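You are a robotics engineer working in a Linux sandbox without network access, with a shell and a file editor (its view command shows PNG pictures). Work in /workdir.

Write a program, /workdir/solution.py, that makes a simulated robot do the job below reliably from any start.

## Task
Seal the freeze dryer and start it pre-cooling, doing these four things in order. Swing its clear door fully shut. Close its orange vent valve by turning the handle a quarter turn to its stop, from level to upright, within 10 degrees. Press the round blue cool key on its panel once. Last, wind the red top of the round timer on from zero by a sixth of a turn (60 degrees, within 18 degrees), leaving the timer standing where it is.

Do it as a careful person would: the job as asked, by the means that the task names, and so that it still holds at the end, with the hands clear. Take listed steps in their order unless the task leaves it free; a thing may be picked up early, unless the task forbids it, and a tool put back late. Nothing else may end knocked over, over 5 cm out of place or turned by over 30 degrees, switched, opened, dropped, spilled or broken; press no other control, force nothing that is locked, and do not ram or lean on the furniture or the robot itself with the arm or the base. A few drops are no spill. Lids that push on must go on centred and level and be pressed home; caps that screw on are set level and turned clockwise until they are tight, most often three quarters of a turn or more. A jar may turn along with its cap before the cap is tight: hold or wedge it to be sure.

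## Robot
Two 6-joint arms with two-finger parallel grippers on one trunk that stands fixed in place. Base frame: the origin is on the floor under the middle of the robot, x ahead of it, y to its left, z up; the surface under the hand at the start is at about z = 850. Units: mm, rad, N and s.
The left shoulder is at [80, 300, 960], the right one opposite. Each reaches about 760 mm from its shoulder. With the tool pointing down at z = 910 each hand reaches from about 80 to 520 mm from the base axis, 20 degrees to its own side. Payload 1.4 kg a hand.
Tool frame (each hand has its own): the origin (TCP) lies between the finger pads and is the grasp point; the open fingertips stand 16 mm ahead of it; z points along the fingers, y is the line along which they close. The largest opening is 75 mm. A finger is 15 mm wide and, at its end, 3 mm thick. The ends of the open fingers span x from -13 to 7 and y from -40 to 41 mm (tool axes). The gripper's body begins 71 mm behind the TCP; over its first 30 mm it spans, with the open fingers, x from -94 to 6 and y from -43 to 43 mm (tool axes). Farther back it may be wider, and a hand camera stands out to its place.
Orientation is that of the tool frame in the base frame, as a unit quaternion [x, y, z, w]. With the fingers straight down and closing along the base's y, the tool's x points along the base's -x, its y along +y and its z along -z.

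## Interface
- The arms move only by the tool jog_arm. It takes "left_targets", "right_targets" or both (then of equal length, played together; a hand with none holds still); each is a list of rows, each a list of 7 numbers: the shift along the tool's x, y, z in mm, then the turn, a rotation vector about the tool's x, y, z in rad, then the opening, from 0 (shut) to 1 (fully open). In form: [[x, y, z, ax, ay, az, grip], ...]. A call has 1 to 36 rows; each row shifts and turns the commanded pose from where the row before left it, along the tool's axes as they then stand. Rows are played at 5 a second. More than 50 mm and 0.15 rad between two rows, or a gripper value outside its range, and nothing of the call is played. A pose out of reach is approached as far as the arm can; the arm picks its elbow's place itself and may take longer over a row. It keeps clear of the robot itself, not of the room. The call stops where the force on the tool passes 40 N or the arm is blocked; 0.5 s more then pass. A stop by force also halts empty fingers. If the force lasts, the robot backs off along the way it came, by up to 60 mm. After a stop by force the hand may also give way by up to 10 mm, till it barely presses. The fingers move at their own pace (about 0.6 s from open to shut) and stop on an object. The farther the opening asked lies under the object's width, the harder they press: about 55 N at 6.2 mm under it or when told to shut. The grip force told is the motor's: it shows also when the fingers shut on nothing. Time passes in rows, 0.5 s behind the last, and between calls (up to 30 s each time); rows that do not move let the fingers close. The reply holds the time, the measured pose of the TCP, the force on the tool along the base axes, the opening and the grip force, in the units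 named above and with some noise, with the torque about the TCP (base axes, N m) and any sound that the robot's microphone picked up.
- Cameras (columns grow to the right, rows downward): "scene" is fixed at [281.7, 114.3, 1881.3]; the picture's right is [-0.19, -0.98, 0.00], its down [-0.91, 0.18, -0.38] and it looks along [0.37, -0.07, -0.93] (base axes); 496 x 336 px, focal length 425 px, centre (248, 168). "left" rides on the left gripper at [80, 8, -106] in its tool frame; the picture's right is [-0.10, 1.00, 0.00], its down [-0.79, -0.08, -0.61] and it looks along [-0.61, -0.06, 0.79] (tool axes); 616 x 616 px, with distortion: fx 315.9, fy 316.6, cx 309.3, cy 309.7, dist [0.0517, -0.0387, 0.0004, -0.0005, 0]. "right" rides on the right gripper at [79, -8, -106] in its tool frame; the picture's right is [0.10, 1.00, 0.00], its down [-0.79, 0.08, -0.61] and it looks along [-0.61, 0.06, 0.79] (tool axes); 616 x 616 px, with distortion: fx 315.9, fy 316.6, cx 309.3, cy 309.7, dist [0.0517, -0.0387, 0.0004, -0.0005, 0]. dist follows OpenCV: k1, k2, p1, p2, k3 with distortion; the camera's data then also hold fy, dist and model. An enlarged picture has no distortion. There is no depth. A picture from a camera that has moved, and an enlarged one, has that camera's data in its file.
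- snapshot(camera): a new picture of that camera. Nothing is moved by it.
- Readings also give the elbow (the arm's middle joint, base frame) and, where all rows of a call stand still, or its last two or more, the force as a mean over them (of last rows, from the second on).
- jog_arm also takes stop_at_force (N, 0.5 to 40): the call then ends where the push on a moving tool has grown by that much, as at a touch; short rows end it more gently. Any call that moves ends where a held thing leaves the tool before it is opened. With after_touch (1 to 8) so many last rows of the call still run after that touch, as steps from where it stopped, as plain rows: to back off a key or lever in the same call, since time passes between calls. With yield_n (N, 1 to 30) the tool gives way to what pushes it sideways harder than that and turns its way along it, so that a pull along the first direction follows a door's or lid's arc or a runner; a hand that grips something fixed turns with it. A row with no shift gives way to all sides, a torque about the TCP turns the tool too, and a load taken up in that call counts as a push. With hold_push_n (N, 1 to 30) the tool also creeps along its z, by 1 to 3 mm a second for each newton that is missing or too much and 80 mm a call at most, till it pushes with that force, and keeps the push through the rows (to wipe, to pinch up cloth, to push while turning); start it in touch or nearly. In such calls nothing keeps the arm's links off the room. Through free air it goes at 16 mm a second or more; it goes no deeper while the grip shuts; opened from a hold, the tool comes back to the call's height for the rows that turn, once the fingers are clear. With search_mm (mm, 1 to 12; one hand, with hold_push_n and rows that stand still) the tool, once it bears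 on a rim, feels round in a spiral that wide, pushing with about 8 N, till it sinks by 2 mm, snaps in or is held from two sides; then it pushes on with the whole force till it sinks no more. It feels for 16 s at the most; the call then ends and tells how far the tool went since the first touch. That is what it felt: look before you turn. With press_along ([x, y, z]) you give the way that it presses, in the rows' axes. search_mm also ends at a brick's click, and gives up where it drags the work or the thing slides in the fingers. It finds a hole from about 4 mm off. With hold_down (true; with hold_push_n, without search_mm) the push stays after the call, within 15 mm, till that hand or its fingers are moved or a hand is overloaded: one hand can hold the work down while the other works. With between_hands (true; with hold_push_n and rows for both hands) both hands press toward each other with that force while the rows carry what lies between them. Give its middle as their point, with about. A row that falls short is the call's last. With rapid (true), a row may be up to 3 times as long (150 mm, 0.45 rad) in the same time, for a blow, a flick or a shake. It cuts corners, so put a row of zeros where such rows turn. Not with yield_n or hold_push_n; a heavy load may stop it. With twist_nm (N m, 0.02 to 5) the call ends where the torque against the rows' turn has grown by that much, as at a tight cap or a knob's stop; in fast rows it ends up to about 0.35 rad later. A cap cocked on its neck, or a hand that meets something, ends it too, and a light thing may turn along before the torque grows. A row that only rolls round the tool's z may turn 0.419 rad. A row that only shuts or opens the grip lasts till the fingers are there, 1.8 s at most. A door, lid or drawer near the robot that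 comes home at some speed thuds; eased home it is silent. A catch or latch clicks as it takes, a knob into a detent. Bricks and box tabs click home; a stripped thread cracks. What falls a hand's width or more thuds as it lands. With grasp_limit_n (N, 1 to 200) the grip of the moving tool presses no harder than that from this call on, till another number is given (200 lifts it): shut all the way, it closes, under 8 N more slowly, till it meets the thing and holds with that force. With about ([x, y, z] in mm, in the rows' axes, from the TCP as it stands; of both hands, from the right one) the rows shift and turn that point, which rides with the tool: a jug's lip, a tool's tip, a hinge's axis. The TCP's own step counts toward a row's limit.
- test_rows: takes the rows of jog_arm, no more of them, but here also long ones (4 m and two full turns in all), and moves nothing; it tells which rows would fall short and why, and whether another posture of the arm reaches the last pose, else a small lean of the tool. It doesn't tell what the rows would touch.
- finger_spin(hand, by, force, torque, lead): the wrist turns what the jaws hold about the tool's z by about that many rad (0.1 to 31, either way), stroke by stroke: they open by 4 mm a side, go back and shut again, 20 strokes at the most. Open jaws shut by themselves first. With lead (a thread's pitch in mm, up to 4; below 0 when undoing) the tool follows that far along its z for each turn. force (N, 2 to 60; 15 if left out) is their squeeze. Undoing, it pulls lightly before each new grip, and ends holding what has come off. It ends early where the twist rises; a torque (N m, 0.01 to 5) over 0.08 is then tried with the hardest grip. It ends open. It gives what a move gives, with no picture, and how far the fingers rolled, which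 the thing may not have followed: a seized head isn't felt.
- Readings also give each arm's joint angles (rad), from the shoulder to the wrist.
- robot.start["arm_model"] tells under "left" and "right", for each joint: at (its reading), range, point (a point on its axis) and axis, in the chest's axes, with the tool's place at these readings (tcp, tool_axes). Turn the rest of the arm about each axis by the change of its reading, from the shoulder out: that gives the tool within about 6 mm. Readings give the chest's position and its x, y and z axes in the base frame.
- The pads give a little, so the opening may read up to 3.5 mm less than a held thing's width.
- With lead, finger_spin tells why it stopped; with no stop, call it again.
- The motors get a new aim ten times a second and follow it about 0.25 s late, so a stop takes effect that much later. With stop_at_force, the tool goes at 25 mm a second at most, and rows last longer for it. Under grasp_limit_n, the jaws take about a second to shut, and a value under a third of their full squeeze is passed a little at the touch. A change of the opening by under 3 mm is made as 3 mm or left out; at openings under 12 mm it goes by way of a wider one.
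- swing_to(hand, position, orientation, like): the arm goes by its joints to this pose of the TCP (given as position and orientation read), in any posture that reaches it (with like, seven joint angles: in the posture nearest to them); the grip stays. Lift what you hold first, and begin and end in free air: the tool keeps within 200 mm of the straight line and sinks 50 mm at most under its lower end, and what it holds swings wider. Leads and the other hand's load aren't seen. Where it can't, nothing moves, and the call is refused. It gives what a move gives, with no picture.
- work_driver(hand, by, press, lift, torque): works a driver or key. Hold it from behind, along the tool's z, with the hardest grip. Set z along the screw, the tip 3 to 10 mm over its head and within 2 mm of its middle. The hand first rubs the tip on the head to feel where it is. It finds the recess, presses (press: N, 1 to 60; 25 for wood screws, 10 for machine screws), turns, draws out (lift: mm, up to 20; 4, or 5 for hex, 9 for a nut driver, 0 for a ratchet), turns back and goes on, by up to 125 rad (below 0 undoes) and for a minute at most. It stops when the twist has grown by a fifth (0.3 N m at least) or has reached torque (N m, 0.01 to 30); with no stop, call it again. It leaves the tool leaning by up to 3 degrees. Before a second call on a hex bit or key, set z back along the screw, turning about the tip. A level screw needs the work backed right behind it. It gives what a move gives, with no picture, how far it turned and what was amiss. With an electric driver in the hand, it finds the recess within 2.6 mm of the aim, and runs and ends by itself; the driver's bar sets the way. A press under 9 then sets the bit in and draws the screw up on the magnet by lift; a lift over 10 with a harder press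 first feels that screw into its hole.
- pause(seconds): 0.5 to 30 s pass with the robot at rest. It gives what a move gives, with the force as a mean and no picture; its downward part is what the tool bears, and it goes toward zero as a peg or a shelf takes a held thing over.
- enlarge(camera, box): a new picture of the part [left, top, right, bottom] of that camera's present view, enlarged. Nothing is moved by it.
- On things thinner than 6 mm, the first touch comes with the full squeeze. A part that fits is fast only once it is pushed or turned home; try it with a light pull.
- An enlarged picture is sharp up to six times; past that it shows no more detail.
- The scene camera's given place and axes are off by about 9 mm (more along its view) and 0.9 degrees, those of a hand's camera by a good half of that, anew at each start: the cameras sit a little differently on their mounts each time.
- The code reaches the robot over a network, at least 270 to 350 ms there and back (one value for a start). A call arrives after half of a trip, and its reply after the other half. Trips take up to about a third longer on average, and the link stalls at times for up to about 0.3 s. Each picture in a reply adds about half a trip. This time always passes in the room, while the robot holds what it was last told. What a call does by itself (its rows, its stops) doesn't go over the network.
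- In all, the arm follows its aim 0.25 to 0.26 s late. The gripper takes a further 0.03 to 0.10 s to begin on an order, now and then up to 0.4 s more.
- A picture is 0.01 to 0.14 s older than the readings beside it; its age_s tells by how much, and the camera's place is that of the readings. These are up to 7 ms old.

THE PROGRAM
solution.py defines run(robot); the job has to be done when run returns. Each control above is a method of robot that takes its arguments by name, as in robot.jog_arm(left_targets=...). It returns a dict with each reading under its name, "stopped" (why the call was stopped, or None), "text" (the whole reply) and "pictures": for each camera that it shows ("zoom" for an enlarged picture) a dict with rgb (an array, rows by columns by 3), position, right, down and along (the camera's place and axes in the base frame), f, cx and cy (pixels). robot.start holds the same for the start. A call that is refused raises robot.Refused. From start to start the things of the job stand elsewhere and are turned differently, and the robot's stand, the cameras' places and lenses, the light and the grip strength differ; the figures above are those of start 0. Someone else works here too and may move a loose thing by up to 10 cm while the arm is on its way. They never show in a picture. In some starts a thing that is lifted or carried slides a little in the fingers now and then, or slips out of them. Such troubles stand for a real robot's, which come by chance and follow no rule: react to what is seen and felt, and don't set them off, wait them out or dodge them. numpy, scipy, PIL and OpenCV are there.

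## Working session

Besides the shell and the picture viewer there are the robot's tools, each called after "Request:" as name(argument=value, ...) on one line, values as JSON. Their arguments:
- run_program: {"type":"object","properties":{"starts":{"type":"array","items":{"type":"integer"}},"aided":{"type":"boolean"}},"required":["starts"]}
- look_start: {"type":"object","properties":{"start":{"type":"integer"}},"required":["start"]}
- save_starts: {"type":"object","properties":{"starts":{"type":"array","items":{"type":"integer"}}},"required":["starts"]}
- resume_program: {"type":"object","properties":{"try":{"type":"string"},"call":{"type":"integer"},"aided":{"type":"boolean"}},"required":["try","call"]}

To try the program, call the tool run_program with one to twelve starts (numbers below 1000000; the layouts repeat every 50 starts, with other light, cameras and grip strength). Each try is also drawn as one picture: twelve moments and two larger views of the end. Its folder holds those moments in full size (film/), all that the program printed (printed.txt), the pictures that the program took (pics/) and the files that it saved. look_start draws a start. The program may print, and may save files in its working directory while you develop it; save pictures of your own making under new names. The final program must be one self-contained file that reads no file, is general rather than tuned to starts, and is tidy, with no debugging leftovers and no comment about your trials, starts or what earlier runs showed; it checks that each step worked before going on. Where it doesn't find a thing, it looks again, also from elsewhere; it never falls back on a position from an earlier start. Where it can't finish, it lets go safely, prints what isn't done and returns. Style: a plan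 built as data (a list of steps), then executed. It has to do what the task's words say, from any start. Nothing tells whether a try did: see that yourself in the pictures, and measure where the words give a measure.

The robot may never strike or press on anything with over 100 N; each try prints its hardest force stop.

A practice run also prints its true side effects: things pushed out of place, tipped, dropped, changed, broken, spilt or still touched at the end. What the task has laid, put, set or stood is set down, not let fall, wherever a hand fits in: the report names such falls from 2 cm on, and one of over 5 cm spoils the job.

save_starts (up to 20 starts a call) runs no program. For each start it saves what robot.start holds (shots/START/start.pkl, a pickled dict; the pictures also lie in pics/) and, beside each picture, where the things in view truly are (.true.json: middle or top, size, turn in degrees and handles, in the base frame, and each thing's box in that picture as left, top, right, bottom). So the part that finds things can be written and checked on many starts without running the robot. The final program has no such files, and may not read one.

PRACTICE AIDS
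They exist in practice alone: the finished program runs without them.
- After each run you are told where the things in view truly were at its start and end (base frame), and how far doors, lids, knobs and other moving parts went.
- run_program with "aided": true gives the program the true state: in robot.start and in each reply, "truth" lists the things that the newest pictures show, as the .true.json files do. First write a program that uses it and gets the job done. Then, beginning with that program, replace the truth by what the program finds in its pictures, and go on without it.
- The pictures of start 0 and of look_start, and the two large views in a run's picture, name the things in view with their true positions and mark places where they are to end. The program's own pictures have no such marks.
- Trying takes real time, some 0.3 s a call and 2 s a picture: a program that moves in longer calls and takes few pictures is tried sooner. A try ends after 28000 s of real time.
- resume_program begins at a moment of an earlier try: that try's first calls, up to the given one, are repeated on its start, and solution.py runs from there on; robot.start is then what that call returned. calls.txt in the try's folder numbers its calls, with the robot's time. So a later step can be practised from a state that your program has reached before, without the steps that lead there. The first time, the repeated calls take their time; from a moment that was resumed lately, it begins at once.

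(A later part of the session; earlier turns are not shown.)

```bash
cd /workdir && cat src/c_hand_shape.py src/e_room.py src/f_arm.py
```

```text
# ---------------------------------------------------------------- the hand's shape (tool frame)

FULL_GAP = 75.0
TIP_AHEAD = 16.0
TIP_CORNERS = np.array([[5.3, -38.7, TIP_AHEAD], [5.3, 39.7, TIP_AHEAD]])    # of the open fingers, camera side
FINGER_SECTIONS = np.array([[16, -7, 3], [-10, -31, 9], [-32, -51, 18], [-48, -82, 24], [-64, -95, 24]])
FINGER_EDGE = 6.5       # sections above: z, least x, thickness; this is the greatest x of all of them


def finger_section(z, gap):
    """The corners of both fingers' sections at one z."""
    back, thick = (np.interp(-z, -FINGER_SECTIONS[:, 0], FINGER_SECTIONS[:, k]) for k in (1, 2))
    corners = box_corners((back, gap / 2), (FINGER_EDGE, gap / 2 + thick))
    return [np.c_[corners * (1, side), np.full(4, z)] for side in (-1, 1)]


def hand_mask(picture, mount, gap):
    """Pixels that the hand covers in its own camera's picture."""
    parts = [box_corners((-95, -48, -85), (7, 48, -65)), box_corners((-70, -30, -130), (-12, 30, -85))]
    for near, far in zip(FINGER_SECTIONS[:, 0], FINGER_SECTIONS[1:, 0]):
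        parts += [np.vstack(pair) for pair in zip(finger_section(near, gap), finger_section(far, gap))]
    mask = np.zeros(picture.light.shape, np.uint8)
    for part in parts:
        pixels = np.clip(picture.project(part, mount), -9000, 9000).astype(np.int32)
        cv2.fillConvexPoly(mask, cv2.convexHull(pixels), 1)
    return cv2.dilate(mask, np.ones((11, 11), np.uint8)).astype(np.float32)


def find_fingertip(picture, mount, side):
    """Pixel of an open finger's foremost corner, or None."""
    corner = TIP_CORNERS[(side + 1) // 2]
    pixel = picture.project(corner, mount)
    outline = picture.project(corner + [[-12, -1.5 * side, 0], [0, -1.5 * side, 0], [0, 1.5 * side, 0],
                                        [0, 7 * side, -22]], mount) - pixel
    inside = outline[[0, 3]].mean(0)
    points, normals = [], []
    for a, b in zip(outline, outline[1:]):
        normal = unit((b - a)[::-1] * (1, -1))
        points += list(np.linspace(a, b, 8))
        normals += [normal * np.sign(normal @ (a - inside))] * 8
    tries = pixel + np.array(list(product(range(-40, 41), repeat=2)))[:, None] + points
    rise = np.nan_to_num(sample(picture.light, tries + 1.5 * np.array(normals))
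                         - sample(picture.light, tries - 1.5 * np.array(normals)))
    score = (np.sign(rise) * np.sqrt(np.abs(rise))).mean(1)
    if score.max() < 0.25:
        return None
    pixel = tries[np.argmax(score), 0] - points[0]
    grid = pixel + np.stack(np.meshgrid(np.arange(-8, 8, 0.25), np.arange(-10, 8, 0.25)), -1)
    patch = sample(picture.light, grid)
    dark = blobs(patch < (np.percentile(patch[-16:], 15) + np.median(patch[:24])) / 2, 100)
    if not dark:
        return None
    top = dark[0][dark[0][:, 1] <= dark[0][:, 1].min() + 6]
    return grid[0, 0] + 0.25 * np.array([top[:, 0].mean(), top[:, 1].min()])


def true_mount(picture, mount):
    """The camera's pose on the tool, corrected by where it sees the open fingertips; or None."""
    pixels = [find_fingertip(picture, mount, side) for side in (-1, 1)]
    if any(pixel is None for pixel in pixels):
        return None

    def moved(x):
        return mount @ frame(exp_rot(x[3:]), x[:3])

    def misfit(x):
        return np.r_[(picture.project(TIP_CORNERS, moved(x)) - pixels).ravel() / 0.5, x[:3] / (3, 3, 6), x[3:] / 0.01]

    fit = least_squares(misfit, np.zeros(6), x_scale=(1, 1, 1, 0.01, 0.01, 0.01))
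    return moved(fit.x) if fit.cost < 18 else None


# ---------------------------------------------------------------- what the arms must keep clear of


def hand_balls(gap):
    """Centres and radii of balls that outline the hand."""
    balls = []
    for z in (16, 8, 0, -10, -21, -32, -48, -64):
        for corners in finger_section(z, gap):
            balls += [[*point, 0] for point in np.linspace(corners[:2], corners[2:], 4).reshape(-1, 3)]
    balls += [[x, y, -80, 10] for x in np.linspace(-85, -3, 4) for y in np.linspace(-38, 38, 4)]
    balls += [[-42, 0, z, 31] for z in (-110, -135, -160, -185)]
    balls += [[x, 0, -114, 10] for x in (0, 17, 34, 51, 68)]
    balls += [[85, y, -114, 16] for y in (-8, 8)]
    return np.array(balls, float)


def box_distance(points, low, high):
    excess = np.maximum(np.subtract(low, points), np.subtract(points, high))
    return np.linalg.norm(np.maximum(excess, 0), axis=-1) + np.minimum(excess.max(-1), 0)


def rod_distance(across, along, radius, low, high):
    """Distance to a cylinder, from the offsets across its axis and the place along it."""
    return box_distance(np.stack([np.linalg.norm(across, axis=-1), along], -1), (-radius, low), (radius, high))


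def timer_distance(points, timer):
    """Distance to the timer: a cylinder with its upper edge bevelled."""
    across, height = np.linalg.norm(points[..., :2] - timer[:2], axis=-1), points[..., 2] - TABLE
    bevel = 0.5 * (across - CAP_PROFILE[-1][0]) + 0.87 * (height - TIMER_HEIGHT)
    return np.maximum(box_distance(np.stack([across, height], -1), (-TIMER_RADIUS, 0), (TIMER_RADIUS, TIMER_HEIGHT)), bevel)


class Room:
    """The things around the arms, in the dryer's frame."""

    def __init__(self):
        self.door_angles = []       # where the door may be
        self.timer = None           # its place, once seen

    def distance(self, points, ignore=()):
        """Distance from each point to the nearest thing that is not ignored."""
        gaps = [points[..., 2] - TABLE,
                box_distance(points, (-16, -3, -166), (0, 28, -119)),           # power switch
                box_distance(points, (-8, -73, -11), (0, -51, 11)),             # vacuum key
                box_distance(points, (60, -600, TABLE), (500, -118, 60))]       # things beside the cabinet
        if "cabinet" not in ignore:
            gaps.append(box_distance(points, (-2, -118, TABLE), (500, 335, 128)))
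        if "valve" not in ignore:
            gaps.append(rod_distance(points[..., 1:] - VALVE[1:], points[..., 0], 23, VALVE[0] - BAR_HALF[0], 0))
        for angle in self.door_angles:
            local = place(inverse(door_frame(angle)), points)
            gaps.append(box_distance(local, HANDLE - (8, 8, 62), HANDLE + (42, 8, 62)))
            if "door" not in ignore:
                gaps.append(box_distance(local, (-8, -DOOR_WIDTH - 2, -122), (8, 8, 122)))
        if self.timer is not None and "timer" not in ignore:
            gaps.append(timer_distance(points, self.timer))
        return np.min(gaps, 0)


# ---------------------------------------------------------------- an arm

LAGS = np.array([[4, 17, 6.5, 9, 6, 6.5],                       # rad by which friction holds a joint off its aim
                 [-4, -11, -7, -6.5, -5, -6]]) / 1000           # when it moves backward, and forward
LAG_TRAVEL = np.array([12, 3, 6, 12, 12, 15]) / 1000            # rad of travel over which that lag builds up
STIFFNESS = np.array([80, 80, 80, 20, 10, 10.0])                # N m / rad
ROW_RAD = np.array([0.05, 0.045, 0.06, 0.08, 0.08, 0.11])       # a joint's greatest step in a row
ROW_MM = 26.0
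MOST_ROWS = 36
LEAST_BEND = 0.42       # rad: a straighter elbow swings and sticks


class Arm:
    """One arm, moved by true poses of its tool in the dryer's frame."""

    def __init__(self, robot, side, room):
        self.robot, self.side, self.room = robot, side, room
        self.kinematics = Kinematics(robot.start, side)
        self.reply = robot.start
        self.aim = self.read_pose()
        self.grip = min(1.0, self.gap / FULL_GAP)
        self.lags = LAGS.copy()
        picture = Picture(robot.start["pictures"][side])
        self.read_mount = inverse(self.kinematics.tool) @ picture.read
        self.found_mount = true_mount(picture, self.read_mount)
        self.offsets = np.zeros(6)
        self.dryer = frame(position=(TABLE_HEIGHT - TABLE) * Z)     # over the base until the dryer is seen
        self.sightings = []

    # readings

    @property
    def gap(self):
        return self.reply[self.side + "_finger_gap"]

    @property
    def force(self):
        """The force on the tool, along the dryer's axes."""
        return np.array(self.reply[self.side + "_ft_force"]) @ self.dryer[:3, :3]

    @property
    def heard_click(self):
        return any("heard" in line and "click" in line for line in self.reply["text"].splitlines())

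    def read_pose(self):
        rotation = Rotation.from_quat(self.reply[self.side + "_orientation"]).as_matrix()
        return frame(rotation, self.reply[self.side + "_position"])

    def motor_joints(self, read_pose):
        q = self.kinematics.solve(read_pose)
        return q if np.isfinite(q).all() else np.array(self.reply[self.side + "_joint angles"])[Kinematics.JOINTS]

    @property
    def joints(self):
        return self.motor_joints(self.read_pose())

    @property
    def pose(self):
        return self.pose_at(self.joints)

    def miss(self, pose):
        return np.linalg.norm(self.pose[:3, 3] - pose[:3, 3])

    # calibration

    @property
    def mount(self):
        return self.read_mount if self.found_mount is None else self.found_mount

    @property
    def shoulder(self):
        return place(inverse(self.dryer), self.kinematics.points[0])

    def heading(self, point):
        """The direction from the shoulder to a point."""
        return np.degrees(angle_about(Z, X, point - self.shoulder))

    def pose_at(self, q):
        return inverse(self.dryer) @ self.kinematics.forward(q + self.offsets)

    def joints_for(self, pose):
        """Motor angles for a true pose or a stack of them; NaN where the arm cannot stand well."""
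        q = self.kinematics.solve(self.dryer @ pose) - self.offsets
        low, high = self.kinematics.low + 0.04, self.kinematics.high - 0.04
        usable = ((q > low) & (q < high)).all(-1) & (q[..., 2] > LEAST_BEND)
        return np.where(usable[..., None], q, np.nan)

    def snapshot(self):
        """A view taken at rest, placed by the calibration as it stands."""
        self.reply = self.robot.pause(seconds=1.0)
        picture = Picture(self.robot.snapshot(camera=self.side)["pictures"][self.side])
        if self.found_mount is None and self.gap > FULL_GAP - 1:
            self.found_mount = true_mount(picture, self.read_mount)
        camera = self.pose_at(self.motor_joints(picture.read @ inverse(self.read_mount))) @ self.mount
        return View(picture, camera, hand_mask(picture, self.mount, self.gap))

    def look(self):
        """A view placed by the dryer's face, on which the arm is calibrated too; None if the face does not show."""
        picture, camera, hidden = self.snapshot()
        face = face_outline(door_open=min(self.room.door_angles, default=90) > 20)
        sighting = sight_dryer(picture, hidden, face, camera, bool(self.sightings))
        if sighting is None:
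            return None
        self.sightings.append((self.motor_joints(picture.read @ inverse(self.read_mount)), sighting))
        self.calibrate()
        return View(picture, sighting.camera, hidden)

    def calibrate(self):
        """Fit the joints' offsets and the dryer's place to all sightings, trusting the newest most."""
        joints = np.array([q for q, _ in self.sightings])
        cameras = np.array([sighting.camera for _, sighting in self.sightings])
        weights = np.array([sighting.weight for _, sighting in self.sightings])
        weights[:-1] *= 0.6

        def dryer(x):
            return frame(turn(Z, x[9]), x[6:9])

        def misfit(x):
            expected = inverse(dryer(x)) @ self.kinematics.forward(joints + np.radians(x[:6])) @ self.mount
            start = self.kinematics.forward(self.kinematics.at + np.radians(x[:6])) - self.kinematics.tool
            return np.r_[np.einsum("nij,nj->ni", weights, pose_gap(expected, cameras)).ravel(),
                         x[:6] / 5, start[:3, 3] / 6, (x[8] + TABLE - TABLE_HEIGHT) / 3]

        seen = self.kinematics.forward(joints[-1] + self.offsets) @ self.mount @ inverse(cameras[-1])
        begin = np.r_[np.degrees(self.offsets), seen[:3, 3], np.degrees(np.arctan2(seen[1, 0], seen[0, 0]))]
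        x = least_squares(misfit, least_squares(misfit, begin).x, loss="soft_l1", f_scale=2).x
        self.offsets, self.dryer = np.radians(x[:6]), dryer(x)

    # clearance

    def clearance(self, q, gap, ignore=()):
        """Least distance from hand and forearm to the room, for each set of motor angles; -inf for NaN."""
        usable = np.isfinite(q).all(-1)
        result = np.full(usable.shape, -np.inf)
        links = [inverse(self.dryer) @ link for link in self.kinematics.links(q[usable] + self.offsets)]
        elbow, pitch, yaw = self.kinematics.points[2:5]
        parts = [(links[5] @ self.kinematics.tool, hand_balls(gap)),
                 (links[3], np.array([[*(yaw + 20 * unit(yaw - self.kinematics.wrist)), 44], [*pitch, 40]])),
                 (links[2], np.c_[np.linspace(elbow, pitch, 6), np.full(6, 50)])]
        least = [(self.room.distance(np.einsum("nij,kj->nki", pose[:, :3, :3], balls[:, :3]) + pose[:, None, :3, 3],
                                     ignore) - balls[:, 3]).min(-1) for pose, balls in parts]
        result[usable] = np.min(least, 0)
        return result

    # motion

    def play(self, poses, **options):
        """Send motor poses as the rows of one call."""
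        poses = np.concatenate([[self.aim], poses])
        rows = [[*map(float, step[:3, 3]), *map(float, log_rot(step[:3, :3])), float(self.grip)]
                for step in inverse(poses[:-1]) @ poses[1:]]
        self.reply = self.robot.jog_arm(**{self.side + "_targets": rows}, **options)
        fell_short = self.reply["stopped"] or "out of reach" in self.reply["text"]
        self.aim = self.read_pose() if fell_short else poses[-1]
        if self.reply["stopped"]:
            raise Unfinished(f"the {self.side} arm was stopped: {self.reply['stopped']}")

    def follow(self, path, pace=1.0, touching=False):
        """Go through motor angles with soft starts and ends, aiming ahead of the friction; True if a click was heard."""
        if not np.isfinite(path).all():
            raise Unfinished(f"a pose is out of the {self.side} arm's reach")
        here, clicked = self.joints, False
        path = np.vstack([here, path])
        lag = np.clip(here - self.motor_joints(self.aim), -0.04, 0.04)
        places = self.kinematics.forward(path)[:, :3, 3]
        rows = np.maximum((np.abs(np.diff(path, axis=0)) / ROW_RAD).max(1),
                          np.linalg.norm(np.diff(places, axis=0), axis=1) / ROW_MM) / pace
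        clock = np.r_[0, np.cumsum(rows + 1e-6)]
        cuts = np.linspace(0, clock[-1], int(np.ceil(clock[-1] / (MOST_ROWS - 9))) + 1)
        for begin, end in zip(cuts, cuts[1:]):
            aims = []
            for time in begin + (end - begin) * eased(end - begin):
                q = np.array([np.interp(time, clock, column) for column in path.T])
                way = (q > here).astype(int), np.arange(6)
                lag = self.lags[way] + (lag - self.lags[way]) * np.exp(-np.abs(q - here) / LAG_TRAVEL)
                aims.append(q - lag)
                here = q
            self.play(self.kinematics.forward(np.array(aims)))
            clicked |= self.heard_click
        if not touching:
            built_up = np.abs(lag - self.lags[way]) < 0.001
            self.lags[way] += 0.5 * built_up * np.clip(self.joints - here, -0.006, 0.006)
        return clicked

    def glide(self, pose, pace=1.0, touching=False):
        """Go straight to a pose."""
        way = self.joints_for(between(self.pose, pose, 8, 0.06))
        return self.follow(np.vstack([way[:-1][np.isfinite(way[:-1]).all(1)], way[-1]]), pace, touching)

    def settle(self, pose, tolerance):
        """Go slowly to a nearby pose and creep on until within the tolerance; returns the distance left."""
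        self.glide(pose, 0.4)
        for _ in range(4):
            if not tolerance < self.miss(pose) < 8:
                break
            self.glide(pose, 0.4, touching=True)
        return self.miss(pose)

    def bear(self, q, forces):
        """Go through motor angles, one set a row, while the soft joints press on what is held with these forces."""
        if not np.isfinite(q).all():
            raise Unfinished(f"a pose is out of the {self.side} arm's reach")
        aims = [at + self.kinematics.torques(at, self.dryer[:3, :3] @ force) / STIFFNESS for at, force in zip(q, forces)]
        self.play(self.kinematics.forward(np.array(aims)))

    def set_gap(self, gap, squeeze=200):
        self.grip = float(np.clip(gap / FULL_GAP, 0, 1))
        if abs(gap - self.gap) > 1:
            self.play([self.aim], grasp_limit_n=squeeze)

    def back_off(self, distance):
        """Draw the tool back along its axis, or as nearly so as the arm reaches."""
        for drift in (0, 0.3, 0.6, 1):
            goal = shifted(backed(self.pose, distance), drift * distance * ring(-1, 0, self.heading(self.pose[:3, 3])))
            if np.isfinite(self.joints_for(goal)).all():
                break
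        self.glide(goal, 0.5)

    def travel(self, pose, margin=20.0):
        """Go to a pose through free air, by a higher way if the direct one passes too near something."""
        start, goal = self.joints, self.joints_for(pose)
        if not np.isfinite(goal).all():
            raise Unfinished(f"a pose is out of the {self.side} arm's reach")

        def detours(q):
            poses = [shifted(self.pose_at(q), (-back, 0, up))
                     for back, up in ((20, 50), (70, 30), (0, 100), (70, 100), (150, 80), (60, 170))]
            return [[]] + [[via] for via in self.joints_for(np.array(poses)) if np.isfinite(via).all()]

        ends = self.clearance(np.array([start, goal]), self.gap)
        best = None
        for first, last in sorted(product(detours(start), detours(goal)), key=lambda pair: sum(map(len, pair))):
            stops = [start, *first, *last, goal]
            way = np.vstack([np.linspace(a, b, int(np.abs(b - a).max() / 0.03) + 2) for a, b in zip(stops, stops[1:])])
            places = self.pose_at(way)[:, :3, 3]
            wanted = np.minimum(margin, np.min([end + 0.2 * np.linalg.norm(places - at, axis=1) - 2
                                                for end, at in zip(ends, places[[0, -1]])], 0))
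            spare = (self.clearance(way, self.gap) - wanted).min()
            if best is None or spare > best[0]:
                best = spare, way
            if spare >= 0:
                break
        if best[0] < -margin / 2:
            raise Unfinished(f"there is no free way for the {self.side} arm")
        self.follow(best[1][1:])
```

```bash
cd /workdir && cat src/d_dryer.py src/d_timer.py src/g_planning.py
```

```text
# ---------------------------------------------------------------- the dryer
# Its frame: origin on the cabinet's face behind the cool key, x inward, y to the left, z up.

TABLE = -212.0
TABLE_HEIGHT = 850.0
KEY = np.array([-8.0, 0, 0])                 # middle of the cool key's face
KEY_RADIUS = 11.0
VALVE = np.array([-27.0, -68, -134])         # middle of the valve's bar
BAR_HALF = np.array([10.0, 22, 6])           # the bar's half sizes, level
HINGE = np.array([-14.0, 314, -32])
DOOR_WIDTH = 260.0
DOOR_HALF = np.array([7.0, 120])             # half of its thickness and of its height
HANDLE = np.array([-42.0, -245, 0])          # middle of its upright grip, in the door's frame

Outline = namedtuple("Outline", "points normals fine")


def face_outline(door_open):
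    """Points on the edges of the dryer's face, their normals toward the lighter side, and which are fine detail."""
    points, normals, fine = [], [], []

    def rectangle(x, right, left, bottom, top, detail, step):
        corners = np.array([[x, right, bottom], [x, left, bottom], [x, left, top], [x, right, top]])
        for a, b, normal in zip(corners, np.roll(corners, -1, 0), (-Z, Y, Z, -Y)):
            for point in np.linspace(a, b, int(np.linalg.norm(b - a) / step) + 2)[1:-1]:
                points.append(point), normals.append(normal), fine.append(detail)

    rectangle(-2.0, -105.8, 38.0, -101.9, 113.0, False, 6)         # panel
    rectangle(-4.3, -93.5, 25.9, 28.0, 49.5, True, 7)              # displays
    rectangle(-4.3, -93.5, 25.9, 55.1, 76.6, True, 7)
    rectangle(-2.6, -1.4, 26.8, -164.5, -120.8, False, 6)          # the power switch's bezel
    if door_open:
        rectangle(-1.7, 61.1, 307.8, -150.0, 84.9, False, 16)      # the door's gasket
    for y, angle in product((0, -62), range(0, 360, 24)):          # keys
        outward = turn(X, angle) @ Y
        points.append(KEY + y * Y + KEY_RADIUS * outward), normals.append(-outward), fine.append(False)
    return Outline(np.array(points), np.array(normals), np.array(fine))


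Sighting = namedtuple("Sighting", "camera weight hits share")


def nudged(pose, x):
    """The pose shifted by x[:3] and turned in place by x[3:] / 200 rad."""
    return frame(exp_rot(x[3:] / 200) @ pose[:3, :3], pose[:3, 3] + x[:3])


def pose_gap(a, b):
    """The x for which nudged(b, x) is a."""
    return np.concatenate([a[..., :3, 3] - b[..., :3, 3],
                           200 * log_rot(a[..., :3, :3] @ np.swapaxes(b[..., :3, :3], -1, -2))], -1)


def image_normals(picture, pose, points, normals, tangents):
    """Pixels of edge points and the edges' normals in the picture."""
    pixels = picture.project(points, pose)
    across = unit((picture.project(points + tangents, pose) - pixels)[:, ::-1] * (1, -1) + 1e-9)
    side = np.sign(((picture.project(points + normals, pose) - pixels) * across).sum(1))
    return pixels, across * side[:, None]


def fit_face(picture, hidden, face, guess, reaches):
    """The camera's pose in the dryer's frame, from a guess, by laying the outline on the picture's edges."""
    pose = guess
    for reach in reaches:
        pixels, normals = image_normals(picture, pose, face.points, face.normals, np.cross(face.normals, X))
        shown = (sample(hidden, pixels) == 0) & (~face.fine | (reach <= 4))
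        edges, found = seek_edges(picture.light, pixels, normals, reach, 0.07)
        use = shown & found
        if use.sum() < 30:
            return None

        def misfit(x):
            miss = ((picture.project(face.points[use], nudged(pose, x)) - edges[use]) * normals[use]).sum(1)
            return np.r_[miss, pose_gap(nudged(pose, x), guess) * reach / 150]

        fit = least_squares(misfit, np.zeros(6), loss="cauchy", f_scale=reach / 5, max_nfev=12)
        pose = nudged(pose, fit.x)
    hits = int((np.abs(fit.fun[:-6]) < 0.7).sum())
    spread = np.linalg.inv(fit.jac.T @ fit.jac) * 4.0 + np.diag([0.8, 0.8, 0.8, 0.5, 0.5, 0.5]) ** 2
    return Sighting(pose, np.linalg.cholesky(np.linalg.inv(spread)).T, hits, hits / shown.sum())


def face_guesses(picture, guess):
    """Camera poses, turned about as the guess is, that lay the cool key on a blue spot and the valve on an orange one."""
    oranges = [blob.mean(0) for blob in blobs(picture.colour("orange") > 0.4, 20)]
    guesses = []
    for blue in blobs(picture.colour("blue") > 0.33, 20):
        rays = picture.rays(blue, guess)
        distance = KEY_RADIUS / (2 * np.sqrt(np.linalg.eigvalsh(np.cov(rays.T))[-1]))
        seed = frame(guess[:3, :3], KEY - distance * unit(rays.mean(0)))
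        guesses.append((12 + abs(seed[2, 3] - guess[2, 3]) / 30, seed))
        for orange in oranges:
            def misfit(x):
                miss = picture.project([KEY, VALVE], nudged(seed, x)) - [blue.mean(0), orange]
                return np.r_[miss.ravel(), x[:3] / (0.25 * distance), x[3:] / 15]

            fit = least_squares(misfit, np.zeros(6), max_nfev=20)
            guesses.append((fit.cost, nudged(seed, fit.x)))
    return [pose for _, pose in sorted(guesses, key=lambda item: item[0])[:4]]


def sight_dryer(picture, hidden, face, guess, sure):
    """The best fit of the dryer's face, or None; sure says that the guess is already close."""
    def good(sighting):
        return sighting is not None and sighting.hits >= 70 and sighting.share >= 0.5

    if sure:
        sighting = fit_face(picture, hidden, face, guess, (10, 6, 4, 2.5, 2))
        if good(sighting):
            return sighting
    fits = [fit_face(picture, hidden, face, pose, (20, 14, 9, 6, 4, 2.5, 2)) for pose in face_guesses(picture, guess)]
    return max(filter(good, fits), key=lambda sighting: sighting.hits, default=None)


def door_frame(angle):
    """The door's frame: origin on its hinge, y back toward the hinge, x into the door from outside."""
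    return frame(turn(Z, -np.asarray(angle, float)), HINGE)


def door_scores(view, angles):
    """For each angle, how well the edges of the door's pane and handle lie on edges in the picture."""
    picture, (thick, high) = view.picture, DOOR_HALF
    lines = [((x, -DOOR_WIDTH, -high), (x, -DOOR_WIDTH, high), 0) for x in (-thick, thick)]
    lines += [((-thick, -DOOR_WIDTH, z), (-thick, -DOOR_WIDTH / 2, z), 0) for z in (-high, high)]
    lines += [(HANDLE - 50 * Z, HANDLE + 50 * Z, radius) for radius in (-5, 5)]
    scores = []
    for angle in angles:
        score = 0.0
        for a, b, radius in lines:
            points = place(door_frame(angle), np.linspace(a, b, 30))
            tangent = unit(points[1] - points[0])
            outward = unit(np.cross(points - view.camera[:3, 3], tangent))
            pixels, normals = image_normals(picture, view.camera, points + radius * outward, outward, tangent)
            across = sample(picture.light, pixels + normals * np.arange(-3.5, 3.6, 0.5)[:, None, None])
            rise = np.nan_to_num(across[3:] - across[:-3]) * (sample(view.hidden, pixels) == 0)
            score += np.abs(np.clip(rise, -0.15, 0.15).mean(1)).max()
        scores.append(score)
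    return np.array(scores)


def door_angle(views, least=0):
    """How far the door stands open."""
    angles = np.arange(least, 91)
    return float(angles[np.argmax(sum(door_scores(view, angles) for view in views))])


def valve_angle(view):
    """How far the valve's bar is turned from level, clockwise, from its orange outline; or None."""
    picture, directions = view.picture, ring(1, 0, np.arange(0, 360, 10))[:, :2]
    middle = picture.project(VALVE, view.camera)
    size = np.linalg.norm(picture.project(VALVE + BAR_HALF[1] * Z, view.camera) - middle)
    spots = [blob for blob in blobs(picture.colour("orange") > 0.3, size ** 2 / 2)
             if np.linalg.norm(blob.mean(0) - middle) < size / 2]
    if not spots or sample(view.hidden, spots[0].astype(float)).any():
        return None
    angles = np.arange(-30.0, 121)
    corners = VALVE + box_corners(1.5 - BAR_HALF, BAR_HALF - 1.5) @ np.swapaxes(turn(X, angles), 1, 2)
    miss = (picture.project(corners, view.camera) @ directions.T).max(1) - (spots[0] @ directions.T).max(0)
    free = np.c_[directions, np.ones(len(directions))]      # the outline may be shifted or swollen
    spread = (miss - miss @ free @ np.linalg.pinv(free)).std(1)
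    return float(angles[np.argmin(spread)]) if spread.min() < 0.06 * size else None


def display_width(view):
    """The share of the temperature display's width that its text spans; None if part of it is hidden."""
    across, up = np.meshgrid(np.linspace(-91, 23, 115), np.linspace(59, 73, 15))
    pixels = view.picture.project(np.stack([np.full_like(up, -4.3), across, up], -1), view.camera)
    if not (sample(view.hidden, pixels) == 0).all():
        return None
    glow = sample(view.picture.smooth[..., 0] - view.picture.smooth[..., 2], pixels)
    lit = np.flatnonzero((glow > 0.5 * np.percentile(glow, 97)).sum(0) >= 3)
    return np.ptp(lit) / len(across[0]) if len(lit) else None


# ---------------------------------------------------------------- the timer
# Its place is the middle of its underside; heights are measured from there.

TIMER_RADIUS = 31.0
TIMER_SEAM = 34.5       # where its foot ends and its top begins
TIMER_HEIGHT = 62.0
CAP_PROFILE = ((31.0, 47.0), (28.4, 54.6), (17.0, 61.0))     # radius and height of the red part's edges
CAP = np.vstack([ring(*edge) for edge in CAP_PROFILE])


def fit_timer(view, guess):
    """The timer's place from the outline of its red cap, or None if no such cap is there."""
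    picture, camera = view.picture, view.camera
    red, normals, timer = np.clip(picture.colour("red"), 0, 0.4), ring(1, 0)[:, :2], guess
    size = np.ptp(picture.project(CAP + guess, camera), axis=0).max()
    for reach in np.maximum(np.round(size * np.array([0.25, 0.15, 0.08, 0.04, 0.02])), 2):
        rim = CAP[np.argmax(picture.project(CAP + timer, camera) @ normals.T, 0)]
        edges, found = seek_edges(-red, picture.project(rim + timer, camera), normals, reach, 0.04)
        use = found & (sample(view.hidden, edges) == 0)
        if use.sum() < 25:
            return None

        def misfit(x):
            miss = ((picture.project(rim[use] + x, camera) - edges[use]) * normals[use]).sum(1)
            return np.r_[miss, (x[2] - guess[2]) * reach / 40]

        fit = least_squares(misfit, timer, loss="cauchy", f_scale=reach / 3, max_nfev=12)
        timer = fit.x
    good = (np.abs(fit.fun[:-1]) < 0.6 + size / 200).sum() >= 36
    return timer if good and abs(timer[2] - guess[2]) < 0.15 * np.linalg.norm(guess - camera[:3, 3]) + 15 else None


def spot_timer(view, table):
    """The timer's place on a table of the given height, or None."""
    red = cv2.morphologyEx((view.picture.colour("red") > 0.25).astype(np.uint8), cv2.MORPH_OPEN, np.ones((3, 3)))
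    for blob in blobs(red, 40):
        middle = (blob.min(0) + blob.max(0)) / 2
        guess = view.picture.on_plane([middle], view.camera, 2, table + 53)[0] - 53 * Z
        if view.picture.rays([middle], view.camera)[0, 2] < -0.1:
            timer = fit_timer(view, guess)
            if timer is not None:
                return timer
    return None


def unrolled(view, timer, image, heights):
    """An image of the timer's side: a row for each height, a column for each degree, NaN where it does not show."""
    outward = ring(1, 0, np.arange(360))
    points = timer + TIMER_RADIUS * outward + np.asarray(heights)[:, None, None] * Z
    sight = view.camera[:3, 3] - points
    pixels = view.picture.project(points, view.camera)
    shown = ((unit(sight * (1, 1, 0)) * outward).sum(-1) > 0.42) & (sample(view.hidden, pixels) == 0)
    return np.where(shown, sample(image, pixels), np.nan)


def scale_marks(view, timer):
    """The ticks and numbers round the timer's top, freed of shading."""
    light = view.picture.light
    return unrolled(view, timer, light - cv2.medianBlur(light, 5) / 2 - cv2.blur(light, (9, 9)) / 2, np.arange(37, 45.6, 0.7))


def top_turn(before, after, expected):
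    """How far the top has turned clockwise between two of its scales, near what is expected; or None."""
    matches = []
    for angle in round(expected) + np.arange(-25, 26):
        a, b = before, np.roll(after, angle, 1)
        both = np.isfinite(a + b)
        matches.append((np.corrcoef(a[both], b[both])[0, 1] if both.sum() > 400 else 0, float(angle)))
    match, angle = max(matches)
    return angle if match > 0.4 else None


def index_mark(view, timer):
    """The bearing of the red mark on the timer's foot, or None if it does not show."""
    red = np.nan_to_num(np.median(unrolled(view, timer, view.picture.colour("red"), np.arange(26, 32.0)), 0))
    return float(np.argmax(red)) if red.max() > 0.15 else None


# ---------------------------------------------------------------- choosing how to do each step

def door_touch(angle):
    """The pose in which the shut fingertips touch the outside of the door."""
    return door_frame(angle) @ backed(frame(attitude(np.divide(angle, 2), 5), (-DOOR_HALF[0], -165, 20)), TIP_AHEAD)


class ValveHold(namedtuple("ValveHold", "yaw pitch roll")):
    """A hold on the valve's bar. Its roll on the level bar is 0 or -180 for the ends, and 90 or -90 for the faces."""

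    @property
    def width(self):
        return 2 * BAR_HALF[1 if self.roll % 180 == 0 else 2]

    @property
    def gap(self):
        return self.width + 17

    def pose(self, angle):
        """The tool's pose with the bar at an angle: the fingers square to it, both tips well over its front edge."""
        upright = attitude(self.yaw, self.pitch)
        sideways = turn(X, self.roll + np.asarray(angle)) @ Z @ upright
        roll = np.degrees(np.arctan2(sideways[..., 1], sideways[..., 0]))
        rotation = upright @ turn(Z, wrapped(roll - self.roll - angle, 180) + self.roll + angle)
        past_axis = (4 + self.width / 2 * np.abs(rotation[..., 0, 1])) / upright[0, 2]
        return backed(frame(rotation, VALVE - 8 * X), TIP_AHEAD - past_axis) @ frame(position=2 * X)


Stroke = namedtuple("Stroke", "clearance hold end")


def valve_stroke(arm, angle):
    """The first of the one or two strokes that bring the bar upright with the most room for the hand."""
    marks = np.linspace(angle, 90 + VALVE_OVERTURN, max(2, round((90 - angle) / 15) + 1))
    holds = [ValveHold(*values) for values in product((-15, 0, 15, 30), (6, 13, 20, 27, 34), (-180, -90, 0, 90))]
    clearances, merits = [], []
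    for hold in holds:
        q = arm.joints_for(backed(hold.pose(marks), np.array([[0], [25], [STANDOFF]])))
        clearances.append(arm.clearance(q, hold.gap, ("valve",)).min(0))
        slack = np.nan_to_num(q[0, :, 2] - LEAST_BEND)
        clear_of_timer = arm.clearance(q, hold.gap, ("valve", "cabinet")).min(0)
        merits.append(np.minimum(clearances[-1], 8) + np.minimum(clear_of_timer, 25) / 2 + 20 * np.minimum(slack, 0.25)
                      - np.hypot(hold.yaw, hold.pitch) / 8)
    clearances, merits = np.array(clearances), np.array(merits)
    options = []
    for split in range(1, len(marks)):
        first, second = merits[:, :split + 1].min(1), merits[:, split:].min(1)
        best = np.argmax(first)
        merit = min(first[best], second.max()) - 2 * (split < len(marks) - 1)
        clearance = min(clearances[best, :split + 1].min(), clearances[np.argmax(second), split:].min())
        options.append((merit, Stroke(clearance, holds[best], marks[split])))
    return max(options)[1]


def key_touch(arms):
    """The arm, and the pose with its fingertips on the cool key, that press squarely with reach to spare."""
    options = []
    for arm, yaw, pitch in product(arms, range(-25, 26, 5), range(-20, 11, 5)):
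        pose = backed(frame(attitude(yaw, pitch), KEY), TIP_AHEAD)
        q = arm.joints_for(backed(pose, [14, 30, STANDOFF]))
        if arm.clearance(q[1:], 0).min() > 8 and np.isfinite(q).all():
            merit = 60 * min(q[0, 2], 1.0) - np.hypot(yaw, pitch) / 3 + 3 * (arm.side == "right")
            options.append((merit, len(options), arm, pose))
    if not options:
        raise Unfinished("the cool key is out of reach")
    return max(options)[2:]


def timer_hold(timer, heading, pitch):
    """The pose in which the fingers hold the timer's top by its widest part, well above the foot."""
    corner = timer + ring(9 - pitch / 6, TIMER_SEAM + 6.5, heading)
    return frame(attitude(heading, pitch), corner) @ frame(position=(-FINGER_EDGE, 0, -TIP_AHEAD))


Winding = namedtuple("Winding", "clearance arm pitch heading sweep")


def winding_stroke(arms, timer, angle):
    """The best first stroke for turning the timer's top clockwise by an angle; None if it is out of reach."""
    options = []
    for arm, pitch, aside, strokes in product(arms, (80, 70, 60, 52, 45, 39, 34, 30, 27, 24), range(-30, 31, 10), (1, 2, 3)):
        headings = arm.heading(timer) + aside + np.linspace(0.5, -0.5, 3) * angle / strokes
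        q = arm.joints_for(backed(timer_hold(timer, headings, pitch), np.array([[0], [30], [STANDOFF]])))
        if np.isfinite(q).all():
            clearance = arm.clearance(q, FULL_GAP, ("timer",)).min()
            merit = (min(clearance, 15) + min(clearance, 40) / 3 + 30 * min(q[..., 2].min(), 0.8) + pitch / 10
                     - abs(aside) / 10 - 4 * strokes)
            options.append((merit, len(options), Winding(clearance, arm, pitch, headings[0], angle / strokes)))
    return max(options)[2] if options else None


def timer_lookout(arm, timer):
    """A pose well above the timer from which the hand's camera sees it, or None."""
    for back, pitch in product((130, 190), (60, 50, 40, 30)):
        pose = backed(frame(attitude(arm.heading(timer), pitch), timer + (TIMER_HEIGHT + 20) * Z), back)
        q = arm.joints_for(pose[None])
        if arm.clearance(q, FULL_GAP)[0] > 30 and q[0, 2] > LEAST_BEND + 0.2:
            return pose
    return None
```

```bash
cd /workdir && cat src/h_job.py trace.py dev.py
```

```text
# ---------------------------------------------------------------- the job

class Job:
    """The steps, their checks and what is known so far."""

    def __init__(self, robot):
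        self.robot, self.room = robot, Room()
        self.arms = self.left, self.right = [Arm(robot, side, self.room) for side in ("left", "right")]
        self.overhead_timer = None      # the timer's place as the scene camera last saw it, in the base frame
        self.door = self.valve = None
        self.door_latched = self.key_clicked = False
        self.wound = 0.0

    # looking

    @staticmethod
    def lookout(arm, inward, height):
        """A pose close to the body, heading inward by an angle, with the camera facing ahead."""
        side = 1 if arm.side == "left" else -1
        return frame(attitude(-side * inward, 22), arm.shoulder * (1, 1, 0) + (350, -side * 70, height))

    def find_dryer(self, arm):
        if not arm.sightings and arm.pose[2, 3] < TABLE + 100:
            arm.glide(shifted(arm.pose, 70 * Z))
        for inward, height in ((32, 20), (15, 50), (50, 50), (0, 0), (32, 90)):
            arm.follow(arm.joints_for(self.lookout(arm, inward, height))[None])
            view = arm.look()
            if view:
                return view
        raise Unfinished("the dryer is nowhere to be seen")

    def parking(self, arm):
        return shifted(self.lookout(arm, 10, 20), (-30, 90 if arm.side == "left" else -90, 0))

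    def park(self, arm):
        arm.set_gap(FULL_GAP)
        arm.travel(self.parking(arm))

    def read_panel(self, measure):
        """A measure of the dryer's face, taken by the right hand from one place after another until it succeeds."""
        self.right.set_gap(FULL_GAP)
        for position, yaw, pitch in (((-170, -110, -20), 15, 25), ((-200, -110, 25), 22, 20), ((-150, -140, -10), 30, 15)):
            self.right.travel(frame(attitude(yaw, pitch), position))
            view = self.right.look()
            result = view and measure(view)
            if result is not None:
                return result
        raise Unfinished("the dryer's panel cannot be read")

    def glance_at_timer(self):
        """Keep track of the timer with the scene camera; True if it has been moved."""
        picture = Picture(self.robot.snapshot(camera="scene")["pictures"]["scene"])
        seen = spot_timer(View(picture, picture.read, np.zeros_like(picture.light)), TABLE_HEIGHT)
        if seen is None:
            return False
        middle = seen + CAP_PROFILE[1][1] * Z
        seen = picture.on_plane(picture.project([middle], picture.read), picture.read, 2, TABLE_HEIGHT + CAP_PROFILE[1][1])[0]
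        before, self.overhead_timer = self.overhead_timer, seen
        if before is None or self.room.timer is None:
            self.room.timer = place(inverse(self.right.dryer), seen) * (1, 1, 0) + TABLE * Z
        elif np.linalg.norm(seen - before) > 6:
            self.room.timer = self.room.timer + (seen - before) @ self.right.dryer[:3, :3]
            return True
        return False

    def see_timer(self, arm):
        """The view from where the arm stands, if it shows the timer, whose place is then noted."""
        view = arm.snapshot()
        timer = spot_timer(view, TABLE)
        if timer is None:
            return None
        self.room.timer = timer
        return view

    def find_timer(self, arms):
        """Measure the timer's place with a hand's camera, searching the table if it is not where it was thought."""
        self.glance_at_timer()
        places = [] if self.room.timer is None else [self.room.timer]
        places += [np.array([x, y, TABLE]) for x, y in product((-120, -300), (-60, -260, 140))]
        for where in places:
            arm = min(arms, key=lambda arm: np.linalg.norm(where - arm.shoulder))
            pose = timer_lookout(arm, where)
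            if pose is not None:
                self.use(arm)
                arm.travel(pose)
                if self.see_timer(arm):
                    return
        raise Unfinished("the timer is nowhere to be seen")

    def use(self, arm):
        """Open this hand and bring the other one out of its way."""
        other = self.left if arm is self.right else self.right
        if other.miss(self.parking(other)) > 150:
            self.park(other)
        arm.set_gap(FULL_GAP)

    # the steps

    def survey(self):
        views = [self.find_dryer(arm) for arm in self.arms]
        self.door = max(door_angle(views, least=10), 42)
        self.room.door_angles = [self.door - 15, self.door, self.door + 8]
        self.glance_at_timer()

    def surveyed(self):
        return self.door is not None

    def shut_door(self):
        arm, begin = self.left, self.door + 14
        self.use(arm)
        arm.travel(backed(door_touch(begin), 40))
        arm.set_gap(0)
        self.room.door_angles = list(np.linspace(0, self.door, 5))
        try:
            self.door_latched = arm.follow(arm.joints_for(door_touch(np.linspace(begin, 8, 12))), 0.45, touching=True)
            for angle in np.arange(6.0, -4, -2):
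                if self.door_latched and angle < 2 or arm.force[0] < -30:
                    break
                self.door_latched |= arm.glide(door_touch(angle), 0.3, touching=True)
        finally:
            arm.back_off(80)

    def door_is_shut(self):
        self.park(self.left)
        self.right.travel(frame(attitude(35, 22), (-260, -140, 0)))
        view = self.right.look()
        if view:
            self.door = door_angle([view])
        self.room.door_angles = [self.door]
        return self.door <= 3

    def turn_valve(self):
        arm = self.right
        self.use(arm)
        if self.valve is None:
            self.valve = self.read_panel(valve_angle)
        self.glance_at_timer()
        if self.room.timer is None or np.linalg.norm(self.room.timer - VALVE) < 380:
            self.find_timer([arm])
        _, hold, end = valve_stroke(arm, self.valve)
        pose = hold.pose(self.valve)
        arm.travel(backed(pose, STANDOFF))
        arm.look()
        if self.glance_at_timer():
            raise Unfinished("the timer was moved")
        arm.set_gap(hold.gap)
        try:
            arm.settle(backed(pose, 25), 2.5)
            if arm.settle(pose, 2.5) > 8:
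                raise Unfinished("the fingers did not get round the valve")
            arm.set_gap(0, VALVE_SQUEEZE)
            if not hold.width - 4 < arm.gap < hold.width + 16:
                raise Unfinished("the fingers missed the valve")
            arm.follow(arm.joints_for(hold.pose(np.linspace(self.valve, end, 12))), 0.5, touching=True)
        finally:
            self.valve = None
            arm.set_gap(hold.gap)
            arm.back_off(STANDOFF)

    def valve_is_closed(self):
        self.valve = self.read_panel(valve_angle)
        return self.valve >= 90 - VALVE_TOLERANCE

    def press_key(self):
        if self.key_clicked:
            return
        arm, pose = key_touch(self.arms)
        self.use(arm)
        arm.travel(backed(pose, STANDOFF))
        arm.look()
        arm.set_gap(0)
        arm.settle(backed(pose, 35), 3)
        arm.look()
        try:
            arm.settle(backed(pose, 14), 3)
            for _ in range(18):
                arm.play([backed(arm.aim, -1.5)])
                if arm.heard_click or arm.force[0] < -30 or arm.joints[2] < LEAST_BEND - 0.06:
                    break
        finally:
            self.key_clicked = arm.heard_click
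            arm.back_off(STANDOFF)

    def is_cooling(self):
        self.use(self.right)
        return self.read_panel(display_width) > 0.6

    def wind_timer(self):
        self.find_timer(self.arms)
        winding = winding_stroke(self.arms, self.room.timer, WIND_AIM - self.wound)
        if winding is None or winding.clearance < 2:
            raise Unfinished("the timer is out of reach")
        _, arm, pitch, heading, sweep = winding
        self.use(arm)
        arm.travel(backed(timer_hold(self.room.timer, heading, pitch), STANDOFF))
        try:
            view = self.grasp_timer(arm, heading, pitch)
            timer = self.room.timer
            before, mark = scale_marks(view, timer), index_mark(view, timer)
            drift = arm.pose[:3, 3] - timer_hold(timer, heading, pitch)[:3, 3]
            q = arm.joints_for(shifted(timer_hold(timer, heading - sweep * eased(abs(sweep) / 3.5), pitch), drift))
            ramp = -WIND_PRESS * eased(5)[:, None] * Z
            arm.bear([arm.joints] * len(ramp), ramp)
            held = arm.pose
            arm.bear(q, [ramp[-1]] * len(q))
            turned = np.degrees(angle_about(Z, arm.pose[:3, 1], held[:3, 1]))
            self.wound += turned
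            arm.bear([q[-1]] * len(ramp), ramp[-1] - 0.85 * ramp)
        finally:
            arm.set_gap(FULL_GAP)
            arm.back_off(40)
        view = self.see_timer(arm)
        if view:
            seen, mark_now = top_turn(before, scale_marks(view, self.room.timer), turned), index_mark(view, self.room.timer)
            self.wound += 0 if seen is None else seen - turned
            self.wound -= 0 if mark is None or mark_now is None else wrapped(mark - mark_now)
        arm.back_off(STANDOFF - 40)

    def grasp_timer(self, arm, heading, pitch):
        """Close in on the timer by sight and take it by its top; returns the last view before the fingers reach it."""
        for distance, allowance in ((STANDOFF, 40), (40, 12)):
            expected = self.room.timer
            arm.glide(backed(timer_hold(expected, heading, pitch), distance), 0.5)
            view = self.see_timer(arm)
            if view is None or np.linalg.norm(self.room.timer - expected) > allowance:
                raise Unfinished("the timer was moved")
        if arm.settle(timer_hold(self.room.timer, heading, pitch), 1.5) > 5:
            raise Unfinished("the fingers did not get round the timer")
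        arm.set_gap(0, TIMER_SQUEEZE)
        if abs(arm.gap - 2 * TIMER_RADIUS) > 4:
            raise Unfinished("the fingers missed the timer")
        return view

    def timer_is_wound(self):
        return abs(self.wound - WIND_AIM) <= WIND_TOLERANCE

    def stand_clear(self):
        for arm in self.arms:
            try:
                if arm.sightings:
                    self.park(arm)
            except (Unfinished, self.robot.Refused) as trouble:
                print(f"The {arm.side} arm stays where it is: {trouble}")


Step = namedtuple("Step", "name act check tries")

PLAN = [
    Step("find the dryer", Job.survey, Job.surveyed, 2),
    Step("shut the door", Job.shut_door, Job.door_is_shut, 3),
    Step("close the vent valve", Job.turn_valve, Job.valve_is_closed, 6),
    Step("press the cool key", Job.press_key, Job.is_cooling, 3),
    Step("wind the timer", Job.wind_timer, Job.timer_is_wound, 8),
]


def carry_out(job, step):
    """Work at a step until its check holds; False if it never does."""
    for _ in range(step.tries):
        try:
            step.act(job)
            if step.check(job):
                return True
        except (Unfinished, job.robot.Refused) as trouble:
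            print(f"{step.name}: {trouble}")
    return False


def run(robot):
    job = Job(robot)
    for index, step in enumerate(PLAN):
        if not carry_out(job, step):
            print("Not done:", ", ".join(step.name for step in PLAN[index:]))
            break
    else:
        print(f"All done; the timer is wound by {job.wound:.0f} degrees.")
    job.stand_clear()


# ======== development tracing (not part of the final program)
import pickle, time as _time, functools, traceback
np.set_printoptions(precision=1, suppress=True, linewidth=200)
LOG=open('log.txt','w'); TR={'n':0,'T':{},'t':0}
def fmt(x):
    if isinstance(x,(float,np.floating)): return '%.1f'%x
    if isinstance(x,Arm): return x.side
    if isinstance(x,View): return 'view'
    if isinstance(x,np.ndarray): return str(x[:3,3]) if x.shape==(4,4) else str(x) if x.size<8 else 'arr'
    if isinstance(x,(tuple,list)): return '('+' '.join(map(fmt,x))+')'
    if isinstance(x,Job): return ''
    return str(x) if not callable(x) else x.__name__
def log(*a): LOG.write('%5.0f '%TR['t']+' '.join(map(fmt,a))+'\n'); LOG.flush()
def truth():
    T=TR['T']
    return [T[k].get('now') for k in ('freeze dryer door','vent valve','cool key','dial') if k in T]+([T['kitchen timer']['centre'][:2],T['kitchen timer']['yaw']] if 'kitchen timer' in T else [])
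def state(arm): 
    r=arm.reply; TR['t']=r['time']
    return arm.side[0],arm.pose[:3,3],'F',arm.force,'gap',arm.gap,'bend %.2f'%arm.joints[2],[l[:90] for l in r['text'].split('\n') if 'heard' in l or 'reach' in l or 'stopped' in l] or ''
def traced(owner,name,after):
    f=owner[name] if isinstance(owner,dict) else getattr(owner,name)
    @functools.wraps(f)
    def g(*a,**k):
        t0=_time.process_time()
        try: r=f(*a,**k)
        except Exception as e: log('!!',name,repr(e)); raise
        after(name,r,_time.process_time()-t0,*a); return r
    if isinstance(owner,dict): owner[name]=g
    else: setattr(owner,name,g)
def _snap(n,v,dt,arm):
    TR['n']+=1; TR['last']=v
    d=dict(v.picture.__dict__); d.pop('smooth'); d.pop('light')
    TR['rec']=[d,v.camera,v.hidden>0,False,dict(TR['T']),arm.side,arm.pose]; pickle.dump(TR['rec'],open('v%02d.pkl'%TR['n'],'wb'))
def _look(n,v,dt,arm):
    if v: TR['rec'][1]=v.camera; TR['rec'][3]=True; pickle.dump(TR['rec'],open('v%02d.pkl'%TR['n'],'wb'))
    log('look v%02d'%TR['n'],arm.side[0],*((arm.sightings[-1][1].hits,'%.2f'%arm.sightings[-1][1].share,'moved',pose_gap(v.camera,TR['last'].camera),'D',arm.dryer[:3,3],np.degrees(arm.offsets)) if v else ('NONE',)))
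traced(Arm,'snapshot',_snap); traced(Arm,'look',_look)
for n in ('travel','settle'): traced(Arm,n,lambda n,r,dt,arm,pose,*a: log(n,*state(arm),'err',pose_gap(arm.pose,pose)))
for n in ('bear','back_off'): traced(Arm,n,lambda n,r,dt,arm,*a: log(n,*state(arm)))
traced(Arm,'set_gap',lambda n,r,dt,arm,*a: len(a)>1 and log('grip',*state(arm)))
traced(Arm,'follow',lambda n,r,dt,arm,*a: len(a)>1 and (r or a[1]==0.5 and len(a[0])==12) and log('follow',*state(arm)))
traced(Arm,'play',lambda n,r,dt,arm,p,*a: len(p)==1 and arm.gap<1 and arm.heard_click and log('click',*state(arm)))
for n in ('door_angle','valve_angle','display_width','top_turn','index_mark','valve_stroke','key_touch','winding_stroke','spot_timer'):
    traced(globals(),n,lambda n,r,dt,*a: log(n,r if n!='display_width' or r is None else '%.2f'%r,'%.1fs'%dt if dt>0.5 else ''))
def _step(n,r,dt,job,step): log('==',step.name,r,truth())
traced(globals(),'carry_out',_step)
CALLS=[]
def _play(n,r,dt,arm,poses):
    CALLS.append(dict(side=arm.side,t=arm.reply['time'],aims=arm.kinematics.solve(np.array(poses)),aim=arm.aim,q=arm.joints,read=arm.read_pose(),lags=arm.lags.copy(),F=arm.force,gap=arm.gap,kind='play',text=arm.reply['text'][:0]+'|'.join(l for l in arm.reply['text'].split('\n') if not l.startswith(('left','right','chest','time')))))
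def _follow(n,r,dt,arm,path,*a): CALLS[-1].update(kind='follow',goal=np.array(path)[-1],args=a); pickle.dump(CALLS,open('calls.pkl','wb'))
traced(Arm,'play',_play); traced(Arm,'follow',_follow)
class Spy:
    def __init__(s,r): s.r=r; s.note(r.start)
    def note(s,x):
        for t in x.get('truth') or []: TR['T'][t['name']]=t
        return x
    def __getattr__(s,k): return getattr(s.r,k)
    def snapshot(s,**k): return s.note(s.r.snapshot(**k))
_run=run
def run(robot): _run(Spy(robot))
import glob,pickle,time,json,sys,os
for _f in sorted(glob.glob('/workdir/src/[a-y]_*.py')): exec(compile(open(_f).read(),_f,'exec'))
np.set_printoptions(precision=2,suppress=True,linewidth=200)
def load(f): return pickle.load(open(f,'rb'))
def loadpic(f):
    p=json.load(open(f[:-4]+'.json')); p['rgb']=cv2.imread(f)[:,:,::-1].copy(); return p
def tile(ims,cols,f='v/a.png',w=None):
    if w: ims=[cv2.resize(i,(w,int(i.shape[0]*w/i.shape[1])),interpolation=cv2.INTER_AREA) for i in ims]
    H=max(i.shape[0] for i in ims);W=max(i.shape[1] for i in ims); rows=(len(ims)+cols-1)//cols
    o=np.zeros((H*rows,W*cols,3),np.uint8)
    for k,i in enumerate(ims): o[k//cols*H:k//cols*H+i.shape[0],k%cols*W:k%cols*W+i.shape[1]]=i
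    cv2.imwrite(f,o[:,:,::-1])
def dots(im,uv,col=(255,0,255),r=1,k=1):
    for u in np.reshape(uv,(-1,2)):
        if np.abs(u).max()<3000: cv2.circle(im,tuple(int(a) for a in ((u+.5)*k-.5).round()),r,col,-1)
def loadview(f):
    d,cam,hid,cal,T=load(f)[:5]; p=Picture.__new__(Picture); p.__dict__.update(d)
    p.smooth=cv2.GaussianBlur(p.rgb.astype(np.float32),(0,0),0.7); p.light=np.log(p.smooth.mean(2)+40)
    return View(p,cam,hid.astype(np.float32)),T
class Fake:
    def __init__(s,n): s.start=load(f'/workdir/shots/{n}/start.pkl')
def fakejob(n):
    j=Job(Fake(n)); t={x['name']:x for x in json.load(open(f'/workdir/shots/{n}/pics/000_scene.true.json'))['things']}
    D=np.array(t['vent valve']['pivot'])-[-14,-68,-134]
    for a in j.arms: a.dryer=frame(position=D)
    j.room.timer=np.array(t['kitchen timer']['centre'])-D-17*Z; j.room.door_angles=[0]
    return j
```

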